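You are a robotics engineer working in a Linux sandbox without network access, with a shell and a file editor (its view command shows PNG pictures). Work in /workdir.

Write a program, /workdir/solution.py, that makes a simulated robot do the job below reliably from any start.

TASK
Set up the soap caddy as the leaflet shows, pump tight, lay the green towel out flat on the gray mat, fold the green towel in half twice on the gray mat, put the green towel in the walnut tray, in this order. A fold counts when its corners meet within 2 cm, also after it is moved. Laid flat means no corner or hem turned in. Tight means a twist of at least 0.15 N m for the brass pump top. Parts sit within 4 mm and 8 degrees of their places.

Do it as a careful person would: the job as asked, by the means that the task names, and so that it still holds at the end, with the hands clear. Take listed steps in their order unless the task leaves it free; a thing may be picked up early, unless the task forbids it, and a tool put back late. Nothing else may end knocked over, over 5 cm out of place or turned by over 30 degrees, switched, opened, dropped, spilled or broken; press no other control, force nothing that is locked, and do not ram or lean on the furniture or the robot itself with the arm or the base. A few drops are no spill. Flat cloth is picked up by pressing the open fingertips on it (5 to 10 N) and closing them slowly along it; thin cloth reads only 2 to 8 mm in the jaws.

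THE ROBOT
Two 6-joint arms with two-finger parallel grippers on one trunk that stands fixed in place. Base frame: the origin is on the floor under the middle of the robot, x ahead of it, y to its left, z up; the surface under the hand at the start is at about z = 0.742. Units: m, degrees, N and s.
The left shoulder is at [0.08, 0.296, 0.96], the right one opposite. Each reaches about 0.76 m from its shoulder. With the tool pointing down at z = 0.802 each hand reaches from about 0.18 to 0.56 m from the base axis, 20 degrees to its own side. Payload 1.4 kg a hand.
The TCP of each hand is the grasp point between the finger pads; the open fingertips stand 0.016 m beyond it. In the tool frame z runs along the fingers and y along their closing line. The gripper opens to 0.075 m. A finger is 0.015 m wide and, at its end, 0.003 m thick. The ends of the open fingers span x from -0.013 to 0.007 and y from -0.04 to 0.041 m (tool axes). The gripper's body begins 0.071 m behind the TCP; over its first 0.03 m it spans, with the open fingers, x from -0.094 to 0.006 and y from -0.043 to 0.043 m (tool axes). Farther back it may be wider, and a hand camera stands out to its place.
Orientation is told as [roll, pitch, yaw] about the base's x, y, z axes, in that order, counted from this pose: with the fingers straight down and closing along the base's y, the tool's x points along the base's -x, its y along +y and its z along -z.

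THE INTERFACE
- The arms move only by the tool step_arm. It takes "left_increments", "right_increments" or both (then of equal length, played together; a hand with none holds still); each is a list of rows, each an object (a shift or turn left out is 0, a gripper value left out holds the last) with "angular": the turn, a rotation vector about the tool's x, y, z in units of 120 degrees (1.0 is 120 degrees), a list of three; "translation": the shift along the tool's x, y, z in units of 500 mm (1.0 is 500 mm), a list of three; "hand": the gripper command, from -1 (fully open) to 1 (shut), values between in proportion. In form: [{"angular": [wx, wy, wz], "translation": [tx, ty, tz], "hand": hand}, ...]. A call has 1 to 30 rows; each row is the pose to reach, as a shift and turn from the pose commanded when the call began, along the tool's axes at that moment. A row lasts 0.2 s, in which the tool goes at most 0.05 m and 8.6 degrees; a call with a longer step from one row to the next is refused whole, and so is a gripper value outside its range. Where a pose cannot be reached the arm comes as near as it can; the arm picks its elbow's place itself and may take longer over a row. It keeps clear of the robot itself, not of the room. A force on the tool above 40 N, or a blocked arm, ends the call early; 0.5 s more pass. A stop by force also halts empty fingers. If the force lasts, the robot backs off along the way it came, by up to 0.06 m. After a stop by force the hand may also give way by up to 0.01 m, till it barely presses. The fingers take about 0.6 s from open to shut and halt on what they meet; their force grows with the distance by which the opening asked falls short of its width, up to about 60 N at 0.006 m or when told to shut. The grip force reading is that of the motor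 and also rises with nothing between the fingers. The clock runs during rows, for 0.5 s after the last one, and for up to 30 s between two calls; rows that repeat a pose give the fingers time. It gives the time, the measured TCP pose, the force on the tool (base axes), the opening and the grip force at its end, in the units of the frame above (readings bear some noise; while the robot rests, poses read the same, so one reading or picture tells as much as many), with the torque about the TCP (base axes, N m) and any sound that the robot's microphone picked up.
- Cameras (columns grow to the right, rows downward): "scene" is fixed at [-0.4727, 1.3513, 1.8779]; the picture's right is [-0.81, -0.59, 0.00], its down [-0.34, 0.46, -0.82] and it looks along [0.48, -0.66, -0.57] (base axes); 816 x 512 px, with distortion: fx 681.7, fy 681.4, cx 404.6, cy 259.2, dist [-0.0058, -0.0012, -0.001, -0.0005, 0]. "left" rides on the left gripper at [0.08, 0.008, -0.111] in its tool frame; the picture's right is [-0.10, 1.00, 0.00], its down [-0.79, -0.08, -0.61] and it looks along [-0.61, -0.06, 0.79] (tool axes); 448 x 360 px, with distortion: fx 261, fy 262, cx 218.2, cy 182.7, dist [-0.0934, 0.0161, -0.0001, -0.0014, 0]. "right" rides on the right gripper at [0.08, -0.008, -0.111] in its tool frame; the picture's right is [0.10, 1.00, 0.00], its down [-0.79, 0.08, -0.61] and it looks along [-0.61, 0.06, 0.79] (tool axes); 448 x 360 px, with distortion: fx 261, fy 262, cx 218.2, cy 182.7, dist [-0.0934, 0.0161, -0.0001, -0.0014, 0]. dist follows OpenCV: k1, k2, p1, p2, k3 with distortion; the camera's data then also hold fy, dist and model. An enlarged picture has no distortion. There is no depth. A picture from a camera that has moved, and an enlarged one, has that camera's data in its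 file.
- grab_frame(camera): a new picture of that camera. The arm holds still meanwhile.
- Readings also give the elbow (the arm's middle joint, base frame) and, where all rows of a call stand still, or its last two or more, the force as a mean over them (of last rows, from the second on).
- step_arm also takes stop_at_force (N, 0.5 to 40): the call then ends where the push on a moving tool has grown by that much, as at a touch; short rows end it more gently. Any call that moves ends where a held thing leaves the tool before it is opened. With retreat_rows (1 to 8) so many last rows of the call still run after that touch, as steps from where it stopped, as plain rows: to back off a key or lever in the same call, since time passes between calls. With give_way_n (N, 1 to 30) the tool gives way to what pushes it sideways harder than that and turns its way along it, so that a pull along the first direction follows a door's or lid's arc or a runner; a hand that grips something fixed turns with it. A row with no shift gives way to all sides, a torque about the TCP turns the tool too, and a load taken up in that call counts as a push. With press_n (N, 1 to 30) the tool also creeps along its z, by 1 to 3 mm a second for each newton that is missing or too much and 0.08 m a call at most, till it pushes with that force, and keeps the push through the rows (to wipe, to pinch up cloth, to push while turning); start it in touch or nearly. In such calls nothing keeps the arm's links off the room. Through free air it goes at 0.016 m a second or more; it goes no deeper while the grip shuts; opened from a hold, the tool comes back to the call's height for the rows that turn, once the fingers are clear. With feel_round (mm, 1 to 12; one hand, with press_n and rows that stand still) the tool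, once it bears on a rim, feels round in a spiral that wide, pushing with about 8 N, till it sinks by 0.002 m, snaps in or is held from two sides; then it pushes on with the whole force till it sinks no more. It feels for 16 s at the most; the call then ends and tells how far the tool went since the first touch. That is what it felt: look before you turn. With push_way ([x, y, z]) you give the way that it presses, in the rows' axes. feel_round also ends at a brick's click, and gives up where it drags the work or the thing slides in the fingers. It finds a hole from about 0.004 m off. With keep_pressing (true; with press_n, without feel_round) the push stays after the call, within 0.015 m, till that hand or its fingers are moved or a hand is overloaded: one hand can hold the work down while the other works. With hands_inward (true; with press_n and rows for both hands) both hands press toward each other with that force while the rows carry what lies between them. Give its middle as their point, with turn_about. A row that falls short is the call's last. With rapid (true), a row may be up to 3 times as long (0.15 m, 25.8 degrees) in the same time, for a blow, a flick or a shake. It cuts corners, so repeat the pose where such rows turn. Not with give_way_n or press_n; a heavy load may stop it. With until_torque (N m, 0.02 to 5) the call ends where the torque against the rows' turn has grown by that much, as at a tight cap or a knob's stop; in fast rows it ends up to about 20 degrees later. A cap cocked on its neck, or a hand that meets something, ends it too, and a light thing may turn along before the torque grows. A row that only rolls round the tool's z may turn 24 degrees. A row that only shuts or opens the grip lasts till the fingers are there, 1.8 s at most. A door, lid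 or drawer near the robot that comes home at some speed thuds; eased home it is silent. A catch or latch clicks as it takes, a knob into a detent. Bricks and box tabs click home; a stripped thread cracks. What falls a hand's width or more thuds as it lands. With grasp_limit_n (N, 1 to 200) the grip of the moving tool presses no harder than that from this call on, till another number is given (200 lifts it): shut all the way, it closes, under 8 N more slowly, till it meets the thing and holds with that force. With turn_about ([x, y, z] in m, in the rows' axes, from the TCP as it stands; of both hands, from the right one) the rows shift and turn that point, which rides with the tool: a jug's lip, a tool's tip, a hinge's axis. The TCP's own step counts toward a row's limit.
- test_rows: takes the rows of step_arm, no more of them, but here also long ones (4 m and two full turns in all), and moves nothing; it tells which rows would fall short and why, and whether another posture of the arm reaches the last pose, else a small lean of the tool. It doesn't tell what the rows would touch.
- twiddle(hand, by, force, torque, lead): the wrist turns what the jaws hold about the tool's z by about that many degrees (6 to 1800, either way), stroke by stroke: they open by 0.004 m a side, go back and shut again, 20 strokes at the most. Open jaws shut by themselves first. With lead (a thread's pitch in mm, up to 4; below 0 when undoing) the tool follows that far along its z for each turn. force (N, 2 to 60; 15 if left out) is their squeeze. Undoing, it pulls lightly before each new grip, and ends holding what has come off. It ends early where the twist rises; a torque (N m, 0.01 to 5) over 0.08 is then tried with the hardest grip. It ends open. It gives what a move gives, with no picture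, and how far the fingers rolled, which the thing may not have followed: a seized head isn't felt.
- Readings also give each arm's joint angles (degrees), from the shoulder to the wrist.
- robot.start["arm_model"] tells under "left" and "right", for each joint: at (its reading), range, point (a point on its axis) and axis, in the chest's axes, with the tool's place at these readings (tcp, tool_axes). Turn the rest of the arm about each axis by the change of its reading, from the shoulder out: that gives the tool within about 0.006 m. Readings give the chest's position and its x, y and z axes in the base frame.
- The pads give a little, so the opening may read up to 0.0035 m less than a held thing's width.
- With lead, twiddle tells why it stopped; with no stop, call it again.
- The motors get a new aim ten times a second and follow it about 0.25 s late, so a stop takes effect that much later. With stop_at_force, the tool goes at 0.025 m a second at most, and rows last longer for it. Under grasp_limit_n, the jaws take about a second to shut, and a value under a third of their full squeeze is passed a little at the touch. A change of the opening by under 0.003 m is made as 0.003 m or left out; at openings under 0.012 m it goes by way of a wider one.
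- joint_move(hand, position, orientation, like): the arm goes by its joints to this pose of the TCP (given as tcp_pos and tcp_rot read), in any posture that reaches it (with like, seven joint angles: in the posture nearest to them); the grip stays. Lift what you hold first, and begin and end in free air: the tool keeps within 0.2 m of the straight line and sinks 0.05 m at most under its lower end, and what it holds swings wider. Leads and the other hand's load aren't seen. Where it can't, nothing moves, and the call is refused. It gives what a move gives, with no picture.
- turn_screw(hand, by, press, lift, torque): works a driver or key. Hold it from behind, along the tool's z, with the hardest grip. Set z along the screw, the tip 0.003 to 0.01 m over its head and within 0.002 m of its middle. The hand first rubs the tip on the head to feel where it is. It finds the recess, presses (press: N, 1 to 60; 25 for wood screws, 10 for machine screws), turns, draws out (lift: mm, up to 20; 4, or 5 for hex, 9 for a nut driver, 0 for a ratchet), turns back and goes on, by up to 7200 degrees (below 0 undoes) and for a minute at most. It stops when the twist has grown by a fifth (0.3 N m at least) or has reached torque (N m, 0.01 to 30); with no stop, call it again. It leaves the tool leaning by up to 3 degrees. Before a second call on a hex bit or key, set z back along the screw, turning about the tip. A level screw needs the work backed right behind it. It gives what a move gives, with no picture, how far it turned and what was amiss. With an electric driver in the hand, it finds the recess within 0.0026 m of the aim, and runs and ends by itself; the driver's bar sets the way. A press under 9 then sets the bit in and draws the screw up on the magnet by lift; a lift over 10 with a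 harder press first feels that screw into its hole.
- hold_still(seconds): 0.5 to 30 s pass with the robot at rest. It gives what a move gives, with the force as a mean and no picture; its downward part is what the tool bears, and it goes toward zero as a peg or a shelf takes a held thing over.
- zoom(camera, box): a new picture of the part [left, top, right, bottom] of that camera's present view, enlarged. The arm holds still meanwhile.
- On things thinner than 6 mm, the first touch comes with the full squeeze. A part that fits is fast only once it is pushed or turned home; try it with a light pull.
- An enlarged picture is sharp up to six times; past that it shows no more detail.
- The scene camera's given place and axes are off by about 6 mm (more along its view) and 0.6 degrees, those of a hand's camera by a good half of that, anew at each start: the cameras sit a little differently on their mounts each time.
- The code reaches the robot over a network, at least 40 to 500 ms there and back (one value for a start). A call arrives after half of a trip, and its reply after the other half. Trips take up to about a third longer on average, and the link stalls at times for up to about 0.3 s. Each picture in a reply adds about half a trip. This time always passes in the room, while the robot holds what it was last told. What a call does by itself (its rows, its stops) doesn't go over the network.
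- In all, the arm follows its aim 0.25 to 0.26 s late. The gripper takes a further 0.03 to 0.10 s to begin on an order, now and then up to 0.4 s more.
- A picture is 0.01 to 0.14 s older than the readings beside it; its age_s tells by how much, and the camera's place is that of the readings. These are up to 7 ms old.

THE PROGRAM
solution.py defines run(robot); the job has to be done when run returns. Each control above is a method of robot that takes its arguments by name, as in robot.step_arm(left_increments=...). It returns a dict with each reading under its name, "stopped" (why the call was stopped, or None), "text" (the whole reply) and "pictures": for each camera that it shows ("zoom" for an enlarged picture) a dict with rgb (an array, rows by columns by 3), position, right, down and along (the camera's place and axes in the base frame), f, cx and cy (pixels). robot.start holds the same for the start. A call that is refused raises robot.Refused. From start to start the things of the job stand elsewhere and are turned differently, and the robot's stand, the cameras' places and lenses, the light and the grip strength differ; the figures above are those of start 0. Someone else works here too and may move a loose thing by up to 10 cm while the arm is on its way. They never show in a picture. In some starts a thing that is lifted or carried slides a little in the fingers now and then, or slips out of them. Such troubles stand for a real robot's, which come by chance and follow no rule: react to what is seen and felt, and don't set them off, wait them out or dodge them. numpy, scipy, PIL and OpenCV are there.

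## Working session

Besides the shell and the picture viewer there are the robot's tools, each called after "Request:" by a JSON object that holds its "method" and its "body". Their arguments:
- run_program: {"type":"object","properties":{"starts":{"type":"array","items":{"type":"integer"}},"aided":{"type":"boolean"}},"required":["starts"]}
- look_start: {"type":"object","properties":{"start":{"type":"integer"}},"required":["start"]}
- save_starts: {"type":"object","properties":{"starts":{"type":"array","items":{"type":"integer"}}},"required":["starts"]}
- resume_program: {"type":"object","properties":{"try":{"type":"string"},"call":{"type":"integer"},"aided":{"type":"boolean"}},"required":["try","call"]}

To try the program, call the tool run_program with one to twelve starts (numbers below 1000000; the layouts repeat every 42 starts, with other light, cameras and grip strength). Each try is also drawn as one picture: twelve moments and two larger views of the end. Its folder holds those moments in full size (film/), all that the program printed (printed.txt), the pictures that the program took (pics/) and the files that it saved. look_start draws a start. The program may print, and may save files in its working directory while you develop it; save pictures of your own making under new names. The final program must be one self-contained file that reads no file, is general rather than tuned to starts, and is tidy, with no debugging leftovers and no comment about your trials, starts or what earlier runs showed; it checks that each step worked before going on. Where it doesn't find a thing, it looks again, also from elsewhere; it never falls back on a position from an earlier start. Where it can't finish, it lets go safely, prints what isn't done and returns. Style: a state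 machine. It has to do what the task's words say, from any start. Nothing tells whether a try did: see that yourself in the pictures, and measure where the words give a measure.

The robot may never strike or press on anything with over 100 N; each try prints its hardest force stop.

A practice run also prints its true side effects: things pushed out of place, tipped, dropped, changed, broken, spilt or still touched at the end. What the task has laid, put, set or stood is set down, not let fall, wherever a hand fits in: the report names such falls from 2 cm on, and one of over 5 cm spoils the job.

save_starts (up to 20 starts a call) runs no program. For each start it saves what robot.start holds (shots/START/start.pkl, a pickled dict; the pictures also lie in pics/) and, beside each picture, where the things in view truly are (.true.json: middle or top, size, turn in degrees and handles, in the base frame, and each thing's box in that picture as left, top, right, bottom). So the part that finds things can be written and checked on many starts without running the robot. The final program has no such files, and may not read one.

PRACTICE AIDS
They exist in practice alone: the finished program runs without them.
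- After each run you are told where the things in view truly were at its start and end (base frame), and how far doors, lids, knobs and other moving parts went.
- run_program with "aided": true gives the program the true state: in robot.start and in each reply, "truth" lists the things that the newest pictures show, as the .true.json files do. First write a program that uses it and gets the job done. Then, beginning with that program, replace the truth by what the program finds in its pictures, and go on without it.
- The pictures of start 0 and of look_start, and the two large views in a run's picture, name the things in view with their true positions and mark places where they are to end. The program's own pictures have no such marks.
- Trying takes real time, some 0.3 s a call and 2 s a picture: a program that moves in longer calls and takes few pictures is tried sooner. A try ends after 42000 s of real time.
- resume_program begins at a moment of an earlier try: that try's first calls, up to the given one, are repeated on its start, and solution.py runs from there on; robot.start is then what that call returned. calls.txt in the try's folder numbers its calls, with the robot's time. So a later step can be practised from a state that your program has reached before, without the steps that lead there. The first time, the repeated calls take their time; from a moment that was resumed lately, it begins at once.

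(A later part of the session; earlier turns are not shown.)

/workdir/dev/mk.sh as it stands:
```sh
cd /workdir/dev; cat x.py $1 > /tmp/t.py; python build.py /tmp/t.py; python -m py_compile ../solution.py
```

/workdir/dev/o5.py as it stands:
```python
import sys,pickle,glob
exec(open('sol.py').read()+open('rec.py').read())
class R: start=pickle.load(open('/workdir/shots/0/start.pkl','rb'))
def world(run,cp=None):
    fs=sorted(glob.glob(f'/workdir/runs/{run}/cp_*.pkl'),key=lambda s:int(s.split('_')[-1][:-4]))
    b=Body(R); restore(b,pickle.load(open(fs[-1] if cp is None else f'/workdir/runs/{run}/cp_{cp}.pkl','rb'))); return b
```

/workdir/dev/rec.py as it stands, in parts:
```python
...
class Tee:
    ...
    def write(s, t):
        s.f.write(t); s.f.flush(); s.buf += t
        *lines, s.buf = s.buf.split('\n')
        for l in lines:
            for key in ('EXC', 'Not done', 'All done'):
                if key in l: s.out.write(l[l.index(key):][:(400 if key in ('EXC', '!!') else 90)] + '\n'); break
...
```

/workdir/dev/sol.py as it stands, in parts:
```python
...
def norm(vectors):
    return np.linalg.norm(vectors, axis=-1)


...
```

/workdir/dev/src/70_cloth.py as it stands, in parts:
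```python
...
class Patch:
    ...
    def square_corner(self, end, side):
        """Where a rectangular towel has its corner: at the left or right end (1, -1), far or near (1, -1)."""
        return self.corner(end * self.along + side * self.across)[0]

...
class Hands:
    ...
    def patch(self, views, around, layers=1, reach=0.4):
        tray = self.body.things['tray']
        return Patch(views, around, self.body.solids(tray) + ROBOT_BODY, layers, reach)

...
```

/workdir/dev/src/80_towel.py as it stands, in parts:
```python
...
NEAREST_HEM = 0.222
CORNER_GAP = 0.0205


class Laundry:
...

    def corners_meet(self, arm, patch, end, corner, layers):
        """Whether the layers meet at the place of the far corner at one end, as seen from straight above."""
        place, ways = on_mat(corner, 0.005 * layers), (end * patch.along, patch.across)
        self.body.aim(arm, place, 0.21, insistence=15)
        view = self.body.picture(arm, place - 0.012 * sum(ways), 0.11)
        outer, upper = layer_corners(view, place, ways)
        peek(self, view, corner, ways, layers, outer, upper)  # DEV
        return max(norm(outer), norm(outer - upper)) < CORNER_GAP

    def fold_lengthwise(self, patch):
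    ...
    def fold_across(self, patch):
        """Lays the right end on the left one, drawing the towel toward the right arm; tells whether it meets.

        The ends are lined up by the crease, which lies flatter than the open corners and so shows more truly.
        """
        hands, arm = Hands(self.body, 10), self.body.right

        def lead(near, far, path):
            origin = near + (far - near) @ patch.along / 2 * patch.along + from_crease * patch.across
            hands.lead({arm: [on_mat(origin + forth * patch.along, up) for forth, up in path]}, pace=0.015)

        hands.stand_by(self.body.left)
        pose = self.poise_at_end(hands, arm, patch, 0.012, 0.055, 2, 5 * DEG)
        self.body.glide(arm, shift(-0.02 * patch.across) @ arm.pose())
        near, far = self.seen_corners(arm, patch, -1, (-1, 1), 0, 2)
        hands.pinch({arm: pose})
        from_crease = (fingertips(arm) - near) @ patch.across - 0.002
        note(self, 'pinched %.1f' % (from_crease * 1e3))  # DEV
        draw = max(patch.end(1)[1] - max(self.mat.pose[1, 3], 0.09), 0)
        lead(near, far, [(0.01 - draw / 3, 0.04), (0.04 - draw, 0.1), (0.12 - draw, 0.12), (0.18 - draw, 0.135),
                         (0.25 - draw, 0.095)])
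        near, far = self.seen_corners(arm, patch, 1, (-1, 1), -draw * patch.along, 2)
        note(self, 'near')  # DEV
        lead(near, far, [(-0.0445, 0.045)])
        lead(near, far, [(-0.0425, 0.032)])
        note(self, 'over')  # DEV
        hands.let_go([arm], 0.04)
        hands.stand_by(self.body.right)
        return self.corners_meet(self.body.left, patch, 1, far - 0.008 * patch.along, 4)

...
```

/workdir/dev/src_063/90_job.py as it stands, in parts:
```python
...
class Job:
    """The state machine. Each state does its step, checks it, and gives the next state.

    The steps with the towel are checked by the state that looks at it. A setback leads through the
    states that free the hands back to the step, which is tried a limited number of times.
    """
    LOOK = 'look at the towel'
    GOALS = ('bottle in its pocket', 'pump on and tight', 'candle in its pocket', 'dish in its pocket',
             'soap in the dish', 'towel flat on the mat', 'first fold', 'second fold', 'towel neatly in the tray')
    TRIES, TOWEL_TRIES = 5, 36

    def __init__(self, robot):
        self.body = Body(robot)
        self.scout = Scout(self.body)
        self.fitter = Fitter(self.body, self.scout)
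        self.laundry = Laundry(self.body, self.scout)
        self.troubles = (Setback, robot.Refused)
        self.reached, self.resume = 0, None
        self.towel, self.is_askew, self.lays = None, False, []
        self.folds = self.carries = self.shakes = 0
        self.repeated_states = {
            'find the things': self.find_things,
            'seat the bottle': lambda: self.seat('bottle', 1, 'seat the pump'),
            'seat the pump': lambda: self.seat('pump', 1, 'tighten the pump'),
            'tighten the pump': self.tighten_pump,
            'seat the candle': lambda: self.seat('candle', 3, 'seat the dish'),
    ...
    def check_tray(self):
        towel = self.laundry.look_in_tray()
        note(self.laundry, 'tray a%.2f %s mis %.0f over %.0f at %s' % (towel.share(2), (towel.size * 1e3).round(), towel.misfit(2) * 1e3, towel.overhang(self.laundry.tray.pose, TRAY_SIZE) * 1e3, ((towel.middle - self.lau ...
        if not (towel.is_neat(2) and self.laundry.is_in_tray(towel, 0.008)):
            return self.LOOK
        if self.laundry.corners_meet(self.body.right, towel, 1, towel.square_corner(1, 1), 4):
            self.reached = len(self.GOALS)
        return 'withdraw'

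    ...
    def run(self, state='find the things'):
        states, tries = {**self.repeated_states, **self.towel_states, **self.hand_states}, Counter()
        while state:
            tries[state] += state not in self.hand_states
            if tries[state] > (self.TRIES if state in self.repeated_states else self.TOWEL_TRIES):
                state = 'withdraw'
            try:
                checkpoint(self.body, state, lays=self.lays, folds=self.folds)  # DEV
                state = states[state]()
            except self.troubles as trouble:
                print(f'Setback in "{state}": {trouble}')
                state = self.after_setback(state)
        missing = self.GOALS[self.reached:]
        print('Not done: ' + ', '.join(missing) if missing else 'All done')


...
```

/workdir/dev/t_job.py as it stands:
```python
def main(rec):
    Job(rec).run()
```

```bash
cd /workdir/dev; export OMP_NUM_THREADS=1; python - <<'E'
def sub(f,a,b):
    s=open(f).read(); assert s.count(a)==1,(f,a,s.count(a)); open(f,'w').write(s.replace(a,b))
f='src/80_towel.py'
sub(f,"CORNER_GAP = 0.0205\n","CORNER_GAP = 0.0205\nCARRYING_RESERVE = 0.002\n")
sub(f,"def corners_meet(self, arm, patch, end, corner, layers):","def corners_meet(self, arm, patch, end, corner, layers, reserve=CARRYING_RESERVE):")
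sub(f,"norm(outer - upper)) < CORNER_GAP\n","norm(outer - upper)) < CORNER_GAP - reserve\n")
sub(f,'''        The ends are lined up by the crease, which lies flatter than the open corners and so shows more truly.
''','''        The ends are lined up by the crease, which lies flatter than the open corners and so shows more truly.
        At full stretch the hand has to tilt, which throws the hem ahead.
''')
sub(f,'''            origin = near + (far - near) @ patch.along / 2 * patch.along + from_crease * patch.across
''','''            throw = 0.18 * np.clip(near[1] - 0.105, 0, 0.06)
            origin = near + (far - near) @ patch.along / 2 * patch.along + (from_crease - throw) * patch.across
''')
f='src/90_job.py'
sub(f,"towel.square_corner(1, 1), 4):","towel.square_corner(1, 1), 4, reserve=0):")
sub(f,"TRIES, TOWEL_TRIES = 5, 36","TRIES, TOWEL_TRIES = 5, 50")
sub(f,"        self.troubles = (Setback, robot.Refused)\n","")
sub(f,'''            except self.troubles as trouble:
''','''            except Exception as trouble:
                if not isinstance(trouble, Setback): print('!! CRASH', traceback.format_exc())  # DEV
''')
E
sed -n 60,100p rec.py; cat src/60_parts.py
```

```text
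        for k in ('play', 'wind', 'slack', 'opening', 'joints', 'width', 'grasp'): setattr(a, k, e[k])
        a.held = e['held'] and body.things[e['held']]; a.rig.values = e['values']; a.rig.stated_mount = e['mount']
    return d['extra']
class Tee:
    def __init__(s): s.f, s.out, s.buf = open('out.txt', 'w'), sys.stdout, ''
    def write(s, t):
        s.f.write(t); s.f.flush(); s.buf += t
        *lines, s.buf = s.buf.split('\n')
        for l in lines:
            for key in ('EXC', 'Not done', 'All done'):
                if key in l: s.out.write(l[l.index(key):][:(400 if key in ('EXC', '!!') else 90)] + '\n'); break
    def flush(s): pass
def run(robot):
    rec = Rec(robot); sys.stdout = tee = Tee()
    try: main(rec)
    except Exception as e:
        tb = traceback.extract_tb(e.__traceback__)
        print('EXC', repr(e)[:300], [(f.name, f.lineno) for f in tb[2:]])
    print(); sys.stdout = tee.out
def resumed(rec, path, n=None):
    d = pickle.load(open('/workdir/runs/' + path, 'rb')); rec.n = n or d['n']
    now = rec.start
    rec.start = pickle.load(open('/workdir/shots/0/start.pkl', 'rb'))
    b = Body(rec); b.extra = restore(b, d)
    if n:
        for a in (b.left, b.right): a.note(now)
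    return b
_fitrun = Fit.run
def _logged_fit(s, *a):
    _fitrun(s, *a)
    if len(s.views) <= 2 and s.things and os.getcwd().startswith('/workdir/runs'):
        with open('fits.pkl', 'ab') as f:
            for v in s.views:
                P = [v.outline(t, t.pose)[0] for t in s.things]
                pickle.dump((getattr(v, 'n', 0), [v.project(p[v.shows(p, others(s.scenery, t))]) for p, t in zip(P, s.things)], v.tool, v.camera, v.opening, {t.name: t.pose for t in s.scenery}), f)
Fit.run = _logged_fit
# ---------------------------------------------------------------- handling the parts

PAD = np.array([-0.001, 0.0, 0.009])
IDLE_TORQUE, TIGHT = 0.1, 0.295
SPOUT = np.array([[0.018, 0, 0.04], [0.024, 0, 0.04], [0.03, 0, 0.04], [0.032, 0, 0.035]])
HOLDS = {'bottle': [(range(0, 360, 90), 0.050, (0.050, 0.062))],
         'candle': [(range(0, 360, 30), 0.042, (0.030, 0.040))],
         'dish': [((90, 270), 0.056, (0.015, 0.017, 0.019))],
         'soap': [((90, 270), 0.040, (0.018, 0.020, 0.022)), ((0, 180), 0.060, (0.018, 0.020, 0.022))],
         'pump': [(range(0, 360, 12), 0.030, (0.010, 0.014))]}
SEATS = {'bottle': ('caddy', BOTTLE_POCKET, 0.014, 90),
         'pump': ('bottle', (BOTTLE_HEIGHT + TUBE_LENGTH) * UP, BOTTLE_HEIGHT + TUBE_LENGTH - THREAD_START, 15),
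         'candle': ('caddy', CANDLE_POCKET, 0.008, 30),
         'dish': ('caddy', DISH_POCKET, 0.006, 180),
         'soap': ('dish', 0.018 * UP, 0.010, 180)}


def spout_room(grips, widths):
    """How far the pump's spout stays from the fingers, for tool poses in the pump's frame."""
    x, y, z = np.moveaxis(apply(inverse(grips), SPOUT), -1, 0)
    inside = np.asarray(widths)[..., None] / 2 + 0.001 - np.abs(y)
    return np.max([x - 0.006, z - FINGERTIP, (z - x - 0.024) * 0.7, inside], 0).min(-1) - 0.003


def shortfall(value, least, plenty):
    """A cost that is nothing at plenty, rises to 4 toward the least, and is endless below it."""
    return np.where(value < least, np.inf, 4 * np.clip((plenty - value) / (plenty - least), 0, 1) ** 2)


class Grips:
    """The ways to hold a part: tool poses in its own frame, widths between the jaws, and costs.

    The pump's collar can also be taken by its two ends, which serves to fetch it from a tight place.
    """

    def __init__(self, thing):
        kinds = []
        for yaws, width, heights in HOLDS[thing.name]:
            offsets = (0, -0.012, 0.012) if thing.name == 'dish' else (0,)
            yaw, tilt, height, offset = grid(np.array(yaws) * DEG, np.arange(-150, 151, 6) * DEG, heights, offsets)
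            poses = hand_pose(np.stack([0 * offset, offset, height], -1), yaw, tilt) @ shift(-PAD)
            costs = (height - heights[0]) / np.ptp(heights) + 30 * np.abs(offset) + (width > 0.058)
            kinds.append((poses, np.full(len(poses), width), costs))
        if thing.name == 'pump':
            ends = np.array([hand_pose(0.01 * UP, np.arange(0, 360, 10) * DEG, 0, way * np.pi / 2) for way in (-1, 1)])
            kinds.append((np.vstack(ends) @ shift([0, 0, -FINGERTIP - 0.005]), np.full(72, 0.02), np.full(72, 2.0)))
        self.poses, self.widths, self.costs = (np.concatenate(column) for column in zip(*kinds))
        if thing.name == 'pump':
            self.costs += shortfall(spout_room(self.poses, self.widths), 0.001, 0.008)


class Seat:
    """Where a part belongs in another thing: the poses that count, how deep it goes in, and how deep past a rim."""

    def __init__(self, things, name):
        base, mouth, self.depth, period = SEATS[name]
        self.part, self.base = things[name], things[base]
        self.rim = self.depth - TUBE_LENGTH * (name == 'pump')
        self.own_poses = shift(mouth - self.depth * UP) @ turn('z', np.arange(0, 360, period) * DEG)

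    def poses(self):
        return self.base.pose @ self.own_poses

    def is_near(self):
        return self.part.pose is not None and norm(self.part.pose[:3, 3] - self.poses()[0, :3, 3]) < 0.015

    def is_entered(self):
        """Whether the part is the pump and has its tube in the bottle."""
        return self.rim < self.depth and self.is_near()

    def assume_filled(self, number):
        self.part.base, self.part.pose_on_base = self.base, self.own_poses[number]
        self.part.pose = self.poses()[number]

    def is_filled(self):
        """Whether the part, as last seen, sits in its seat. If so it goes with its base from now on.

        A part that was felt to go all the way into a pocket cannot be far aside, whatever the pictures say.
        """
        part = self.part
        pose = min(self.poses(), key=lambda pose: norm(between(pose, part.pose)[1]))
        offset, vector = between(pose, part.pose)
        if part.name == 'pump':
            offset[2] -= np.clip(offset[2], THREAD_END - THREAD_START, 0)
        if part.name in ('pump', 'candle'):
            vector[2] = 0
        aside = 0.007 if part.base and part.name != 'pump' else 0.003
        filled = norm(offset[:2]) < aside and abs(offset[2]) < 0.003 and norm(vector) < 4 * DEG
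        if part.base: print(' filled', filled, offset * 1e3, vector / DEG)  # DEV
        if filled and part.name != 'pump':
            part.pose = nudged(pose, np.clip(offset, -0.0005, 0.0005), np.clip(vector, -DEG, DEG) * UP)
        part.base, part.pose_on_base = self.base if filled else None, inverse(self.base.pose) @ part.pose
        return filled


class Fitter:
    """Takes up the parts with the left hand and puts them in their seats."""

    def __init__(self, body, scout):
        self.body, self.scout, self.arm, self.things = body, scout, body.left, body.things

    def effort(self, thing, pose, grips):
        """For each grip, the cost of holding the thing so at this pose, and of coming down to it."""
        arm, costs = self.arm, np.full(len(grips.costs), np.inf)
        tools = pose @ grips.poses
        some = np.nonzero(np.isfinite(grips.costs) & (tools[:, 2, 2] < -0.15) & (np.abs(tools[:, 2, 1]) < 0.4))[0]
        joints = np.stack([arm.solve(raised(tools[some], height)) for height in (0, 0.025, 0.06)], 1)
        reach = shortfall(leeway(joints).min(1), 2 * DEG, 10 * DEG) / 2
        obstacles = self.body.obstacles(arm, thing)
        for width in np.unique(grips.widths):
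            these = np.isfinite(reach) & (grips.widths[some] == width)
            room = arm.room(joints[these], obstacles, finger_points(width + 0.008)).min(1)
            slant = np.arccos(-tools[some[these], 2, 2].clip(-1, 1))
            costs[some[these]] = (reach[these] + shortfall(room, 0.0005, 0.008) + 0.6 * slant ** 2
                                  + 0.6 * joints[these, 0, 4] ** 2 + 0.1 * joints[these, 0, 5] ** 2)
        return costs

    def stopovers(self, thing):
        """Poses on the mat in which a part can be put down, to be taken up with another grip."""
        attitude = turn('x', np.pi / 2 * (thing.pose[2, 2] < -0.5))
        if thing.name == 'pump':
            attitude = max((lying for lying, _ in attitudes(thing, True)), key=lambda a: a[2] @ thing.pose[2])
        spots = apply(self.things['mat'].pose, [(0, y, 0.03) for y in (0.07, -0.06)])
        spots[:, 0] += np.clip(0.36 - spots[:, 0], -0.08, 0.08)
        spot = spots[gap(spots[:, None], 0.0, self.body.solids(thing), 0.08).argmax()]
        return shift(spot * [1, 1, 0]) @ turn('z', np.arange(0, 360, 15) * DEG) @ thing.resting(attitude, MAT_TOP)

    def plan_stopover(self, thing, grips, setting):
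        """The cost, the grip's number and the pose of the best stopover, given each grip's cost at the end."""
        taking, plans = grips.costs + self.effort(thing, thing.pose, grips), []
        for pose in self.stopovers(thing):
            there = self.effort(thing, pose, grips)
            plans.append(((taking + there).min() + (grips.costs + there + setting).min(), (taking + there).argmin(), pose))
        return min(plans, key=lambda plan: plan[0])

    def plan(self, seat):
        """The grip, its width, the number of the seat's pose to use, and the pose of a stopover if one is needed."""
        thing, grips = seat.part, Grips(seat.part)
        taking = grips.costs + self.effort(thing, thing.pose, grips)
        setting = np.array([self.effort(thing, pose, grips) + seat.is_entered() * 9 * norm(between(pose, thing.pose)[1])
                            for pose in seat.poses()])
        number, grip = np.unravel_index((taking + setting).argmin(), setting.shape)
        cost, stopover = taking[grip] + setting[number, grip], None
        if not cost < taking.min() + setting.min() + 5:
            detour = self.plan_stopover(thing, grips, setting.min(0))
            if detour[0] + 1 < cost:
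                cost, grip, stopover = detour
        if not np.isfinite(cost):
            raise Setback(f'no way to take the {thing.name}')
        print('plan', thing.name, round(cost, 1), round(taking[grip], 1), stopover is None)  # DEV
        return grips.poses[grip], grips.widths[grip], number, stopover

    def take(self, thing, grip, width, lift=0.03):
        body, arm = self.body, self.arm
        descent = arm.solve(raised(thing.pose @ grip, np.array([0.004, 0.025])))
        rooms = {extra: arm.room(descent, body.obstacles(arm, thing), finger_points(width + extra)).min()
                 for extra in np.arange(0.008, min(0.031 if width > 0.025 else 0.011, OPEN - width), 0.002)}
        arm.opening = width + max(rooms, key=lambda extra: min(extra / 2, rooms[extra]) + extra / 100)
        body.travel(arm, raised(thing.pose @ grip, 0.06))
        for height in (0.035, 0.0):
            views = [body.picture(arm, thing.centre(), 0.16)]
            if not self.scout.confirm(views, thing) and self.scout.is_gone(views, thing):
                raise Setback(f'the {thing.name} has moved')
            goal = raised(thing.pose @ grip, height)
            if not body.glide(arm, goal, pace=0.01):
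                raise Setback(f'the hand met something over the {thing.name}')
            body.settle(arm, goal, 0.001, 2)
        body.set_jaws([arm], 0.0, 45 if thing.name == 'pump' else 25)
        print(' grip', arm.width, end='')  # DEV
        if not -0.005 < arm.width - width < 0.003:
            raise Setback(f'the jaws missed the {thing.name}')
        for seat in (Seat(self.things, name) for name in SEATS):
            if seat.base is thing and seat.is_near():
                seat.part.base, seat.part.pose_on_base = thing, inverse(thing.pose) @ seat.part.pose
                seat.part.pose = None
        arm.held, arm.grasp = thing, inverse(grip)
        arm.grasp[[0, 2], 3] += apply(inverse(arm.pose()), goal[:3, 3])[[0, 2]]
        body.rise(arm, lift)
        self.check_hold()

    def take_bearings(self, anchor):
        """Corrects where the hand is taken to be, by an anchor and the things that stand around it."""
        arm, view = self.arm, self.body.picture(self.arm)
        poses = {thing: thing.pose for thing in self.scout.scenery
                 if thing.pose is not None and thing not in (anchor, arm.held) and thing.name != 'leaflet'}
        loose = dict.fromkeys(poses, firmness([0.001, 0.001, 0.0001, 0.001, 0.001, 0.01]))
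        if anchor.base:
            loose[anchor.base] = firmness([0.0002, 0.0002, 0.0001, 0.001, 0.001, 0.002])
        Fit([view], loose, [anchor], self.scout.scenery).run((6, 3, 2))
        for thing, pose in poses.items():
            thing.pose = pose
        arm.slack = view.slack
        arm.carry_along()
        print(' B', round(evidence([view], anchor, anchor.pose, self.body.solids(anchor))[0], 2), round(norm(arm.slack) * 1e3), end='')  # DEV

    def check_hold(self):
        """Looks how the part sits in the jaws, in which it may have slid."""
        arm, thing = self.arm, self.arm.held
        if arm.width < 0.012:
            self.body.lose(arm)
        view, solids = self.body.picture(arm, thing.centre(), 0.13), self.body.solids(thing)
        spread = inverse(firmness([0.0004, 0.0002, 0.0004, 0.003, 0.01, 0.003], view.tool[:3, :3]))
        if thing.name == 'pump':
            spread[3:, 3:] += np.outer(thing.pose[:3, 2], thing.pose[:3, 2]) * 0.05 ** 2
            self.scout.find_spout([view], 16)
        pose, score = self.scout.refit([view], thing, thing.pose, inverse(spread), (7, 4, 2))
        if score < 0.5:
            pad = view.tool @ shift(PAD)
            poses = pad @ turn('y', np.arange(-40, 41, 4) * DEG) @ inverse(pad) @ thing.pose
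            slid = best_pose([view], thing, poses, solids, 0.024, 0.0015, view.tool[:3, (0, 2)].T)[0]
            slid, better = self.scout.refit([view], thing, slid, inverse(spread) / 10, (7, 4, 2))
            if better > score + 0.15:
                print(' SLID', round(score, 2), end='')  # DEV
                pose, score = slid, better
        print(' H', round(score, 2), np.concatenate(between(arm.grasp, inverse(view.tool) @ pose))[[0, 2, 4]] * 1e3, end='')  # DEV
        arm.grasp = inverse(view.tool) @ pose
        arm.carry_along()

    def bring(self, pose, settle=True):
        """Moves the held part straight to a pose, unless it has slid so far that the hand would not fit there."""
        arm, tool = self.arm, pose @ inverse(self.arm.grasp)
        room = arm.room(arm.solve(tool), self.body.obstacles(arm), finger_points(arm.width))
        print(' r%.0f' % (room * 1e3), end='')  # DEV
        if room < (-0.002 if settle else -0.007):
            raise Setback(f'the {arm.held.name} has slid in the jaws')
        if not self.body.glide(arm, tool, pace=0.01 if settle else 0.004):
            raise Setback(f'the {arm.held.name} met something')
        if settle:
            self.body.settle(arm, tool)

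    def insert(self, seat, goal):
        """Lowers the held part into its seat; where it stands on the rim, lifts it and tries a little aside."""
        arm, part = self.arm, seat.part
        if not seat.is_entered():
            self.body.travel(arm, raised(goal, seat.depth + 0.02) @ inverse(arm.grasp), pace=0.03)
            self.take_bearings(seat.base)
            self.check_hold()
            self.bring(raised(goal, seat.depth + 0.005))
        heights = []
        for count in range(12):
            aside = shift(heading(2.4 * count) * 0.0005 * count ** 0.5) @ goal
            self.bring(raised(aside, seat.rim + 0.004))
            self.take_bearings(seat.base)
            self.check_hold()
            self.bring(raised(aside, seat.rim + 0.003))
            self.bring(raised(aside, -0.003), settle=False)
            heights.append(part.pose[2, 3] - goal[2, 3])
            print(' down', between(goal, part.pose)[0] * 1e3)  # DEV
            if heights[-1] < 0.4 * seat.rim - 0.001 or heights[-1] < np.median(heights) - 0.5 * seat.rim:
                return
        raise Setback(f'the {part.name} does not go in')

    def put_down(self, pose):
        arm, thing = self.arm, self.arm.held
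        self.body.travel(arm, raised(pose, 0.025) @ inverse(arm.grasp), pace=0.03)
        self.check_hold()
        self.bring(raised(pose, -0.002), settle=False)
        self.let_go()
        thing.pose = pose

    def let_go(self):
        """Opens the jaws and lifts them; round an upright pump they open wide enough to pass its spout."""
        body, arm = self.body, self.arm
        wide = arm.held.name == 'pump' and arm.held.pose[2, 2] > 0.9
        arm.held = None
        body.set_jaws([arm], OPEN if wide else min(OPEN, arm.width + 0.01))
        body.rise(arm)

    def set_aside(self):
        """Puts down on the mat what the hand still holds."""
        arm, poses = self.arm, self.stopovers(self.arm.held)
        grip = SimpleNamespace(poses=inverse(arm.grasp)[None], widths=np.array([arm.width]), costs=np.zeros(1))
        self.put_down(poses[np.argmin([self.effort(arm.held, pose, grip) for pose in poses])])

    def clear_the_way(self):
        """Fetches the pump to the mat first where the seated bottle would bar the way to it."""
        bottle, pump = self.things['bottle'], self.things['pump']
        if pump.pose is None or norm(pump.centre() - ARM_BASE['left']) > 0.6:
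            self.scout.inspect(self.arm, pump)
            grips, costs = Grips(pump), []
            for bottle.pose in (Seat(self.things, 'bottle').poses()[0], bottle.pose):
                costs.append((grips.costs + self.effort(pump, pump.pose, grips)).min())
            if costs[0] > costs[1] + 2:
                _, grip, stopover = self.plan_stopover(pump, grips, 0.0)
                self.take(pump, grips.poses[grip], grips.widths[grip])
                self.put_down(stopover)

    def is_seated(self, name):
        self.scout.inspect(self.arm, self.things[name])
        return Seat(self.things, name).is_filled()

    def place(self, name):
        """Puts a part in its seat, by way of a stopover if need be, until it is seen to sit there."""
        seat = Seat(self.things, name)
        for _ in range(5):
            if self.is_seated(name):
                return
            grip, width, number, stopover = self.plan(seat)
            self.take(seat.part, grip, width, 0.001 if seat.is_entered() else 0.03)
            if stopover is None:
                self.insert(seat, seat.poses()[number])
                self.let_go()
                seat.assume_filled(number)
            else:
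                self.put_down(stopover)
        raise Setback(f'the {name} does not sit in its place')

    def plan_stroke(self):
        """Tool poses for the longest clockwise turn of the pump's collar, following the thread down."""
        arm, pump = self.arm, self.things['pump']
        axis = pump.pose[:3, 3]
        yaws, best = arm.outward(axis) + np.arange(126, -127, -3) * DEG, []
        for tilt in np.arange(8, 29, 4) * DEG:
            poses = hand_pose(axis + 0.012 * UP, yaws, tilt) @ shift(-PAD)
            joints = np.array([arm.solve(poses), arm.solve(raised(poses, 0.048))])
            room = arm.room(joints, self.body.obstacles(arm, pump, pump.base), finger_points(0.05))
            free = (leeway(joints[0]) > DEG) & (leeway(joints[1], JOINT_RESERVE) > DEG) & (room > 0.008).all(0)
            for first in np.nonzero(spout_room(inverse(pump.pose) @ poses, 0.03) > 0.004)[0]:
                length = np.append(free[first:first + 66], False).argmin()
                if length > len(best) + 2:
                    best = poses[first:first + length]
        if len(best) < 10:
            raise Setback('no way to turn the pump')
        return raised(best, -np.arange(len(best)) * THREAD_PITCH * 3 / 360)

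    def twist(self, stroke):
        """Turns the gripped pump along a stroke, in bits that shorten as it resists; tells whether it is tight."""
        body, arm, pump = self.body, self.arm, self.things['pump']
        torque = IDLE_TORQUE
        while len(stroke):
            bit, stroke = np.split(stroke, [int(np.clip(2 + (TIGHT - torque) / 0.028, 2, 9))])
            before = hand_yaw(arm)
            ran = body.follow({arm: bit}, twist=6 * DEG, until_torque=0.25)
            angle, torque = wrap(before - hand_yaw(arm)), body.reply['left_wrist_torque'][2]
            pump.pose = nudged(pump.pose, -angle / (2 * np.pi) * THREAD_PITCH * UP, -angle * UP)
            pump.pose_on_base = inverse(pump.base.pose) @ pump.pose
            if torque > TIGHT or not ran:
                return torque > TIGHT or 'torque' in (body.reply['stopped'] or '')
        return False

    def poise_over_pump(self):
        """Brings the open hand over the pump; tells whether it shows in its place."""
        body, arm, pump = self.body, self.arm, self.things['pump']
        arm.opening = 0.046
        body.travel(arm, raised(self.plan_stroke()[0], 0.048))
        return self.scout.confirm([body.picture(arm, pump.centre(), 0.14)], pump)

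    def stroke(self, squeeze):
        """Grips the pump from above and turns it, bearing on it lightly; tells whether it is tight."""
        body, arm, stroke = self.body, self.arm, self.plan_stroke()
        body.travel(arm, raised(stroke[0], 0.048), margin=0.005)
        body.glide(arm, stroke[0], pace=0.012)
        body.settle(arm, stroke[0], 0.001)
        body.set_jaws([arm], 0.0, squeeze)
        tight = self.twist(raised(stroke, -0.0015))
        body.set_jaws([arm], OPEN)
        body.rise(arm)
        return tight

    def tighten(self):
        """Screws the pump down until it resists with the tight torque; tells whether it then sits low and straight."""
        for count in range(14):
            in_place = self.poise_over_pump()
            tight = in_place and self.stroke(38 if count < 9 else 48)
            if tight or not in_place or count % 7 == 6:
                if not self.is_seated('pump'):
                    return False
                print('height', self.things['pump'].pose_on_base[2, 3])  # DEV
                if tight and self.things['pump'].pose_on_base[2, 3] < THREAD_END + 0.003:
                    return True
        raise Setback('the pump is not tight')
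```

```bash
cd /workdir/dev; export OMP_NUM_THREADS=1; sed -i "s/for key in ('EXC', 'Not done'/for key in ('EXC', 'CRASH', 'Not done'/" rec.py; sh mk.sh t_job.py; timeout 500 python dry.py stow fold_across 2>&1 | tail -15 | cut -c1-200; df -h /workdir | tail -1
```

```text
(0.355, 0.155) stow poise right [414  -7.5 742 ] 0.1 [ 0 -0.] pinched right 0.004 [0 0 0.] slant 3 
(0.355, -0.045) stow poise right [414 -71.5 742 ] 0.1 [ 0 -0.] pinched right 0.004 [0 0 0.] slant 3 
(0.405, -0.095) stow poise right [414 -71.5 742 ] 0.1 [ 0 -0.] pinched right 0.004 [0 0 0.] slant 3 
(0.455, 0.155) stow poise right [415  -7.5 742 ] 0.1 [ 0 -0.] pinched right 0.004 [0 0 0.] slant 3 
(0.455, -0.045) stow poise right [415 -71.5 742 ] 0.1 [ 0 -0.] pinched right 0.004 [0 0 0.] slant 3 
(0.505, 0.005) stow poise right [425 -71.5 742 ] 0.1 [ 0 -0.] pinched right 0.004 [0 0 0.] slant 3 
(0.455, 0.055) stow poise right [415 -71.5 742 ] 0.1 [ 0 -0.] pinched right 0.004 [0 0 0.] slant 3 
(0.355, 0.105) stow poise right [414 -57.6 742 ] 0.1 [ 0 -0.] pinched right 0.004 [0 0 0.] slant 3 
(0.355, 0.055) stow poise right [414 -71.5 742 ] 0.1 [ 0 -0.] pinched right 0.004 [0 0 0.] slant 3 
(0.455, 0.105) stow poise right [415 -57.6 742 ] 0.1 [ 0 -0.] pinched right 0.004 [0 0 0.] slant 3 
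/dev/vda        252G  6.3G   75G   8% /
```

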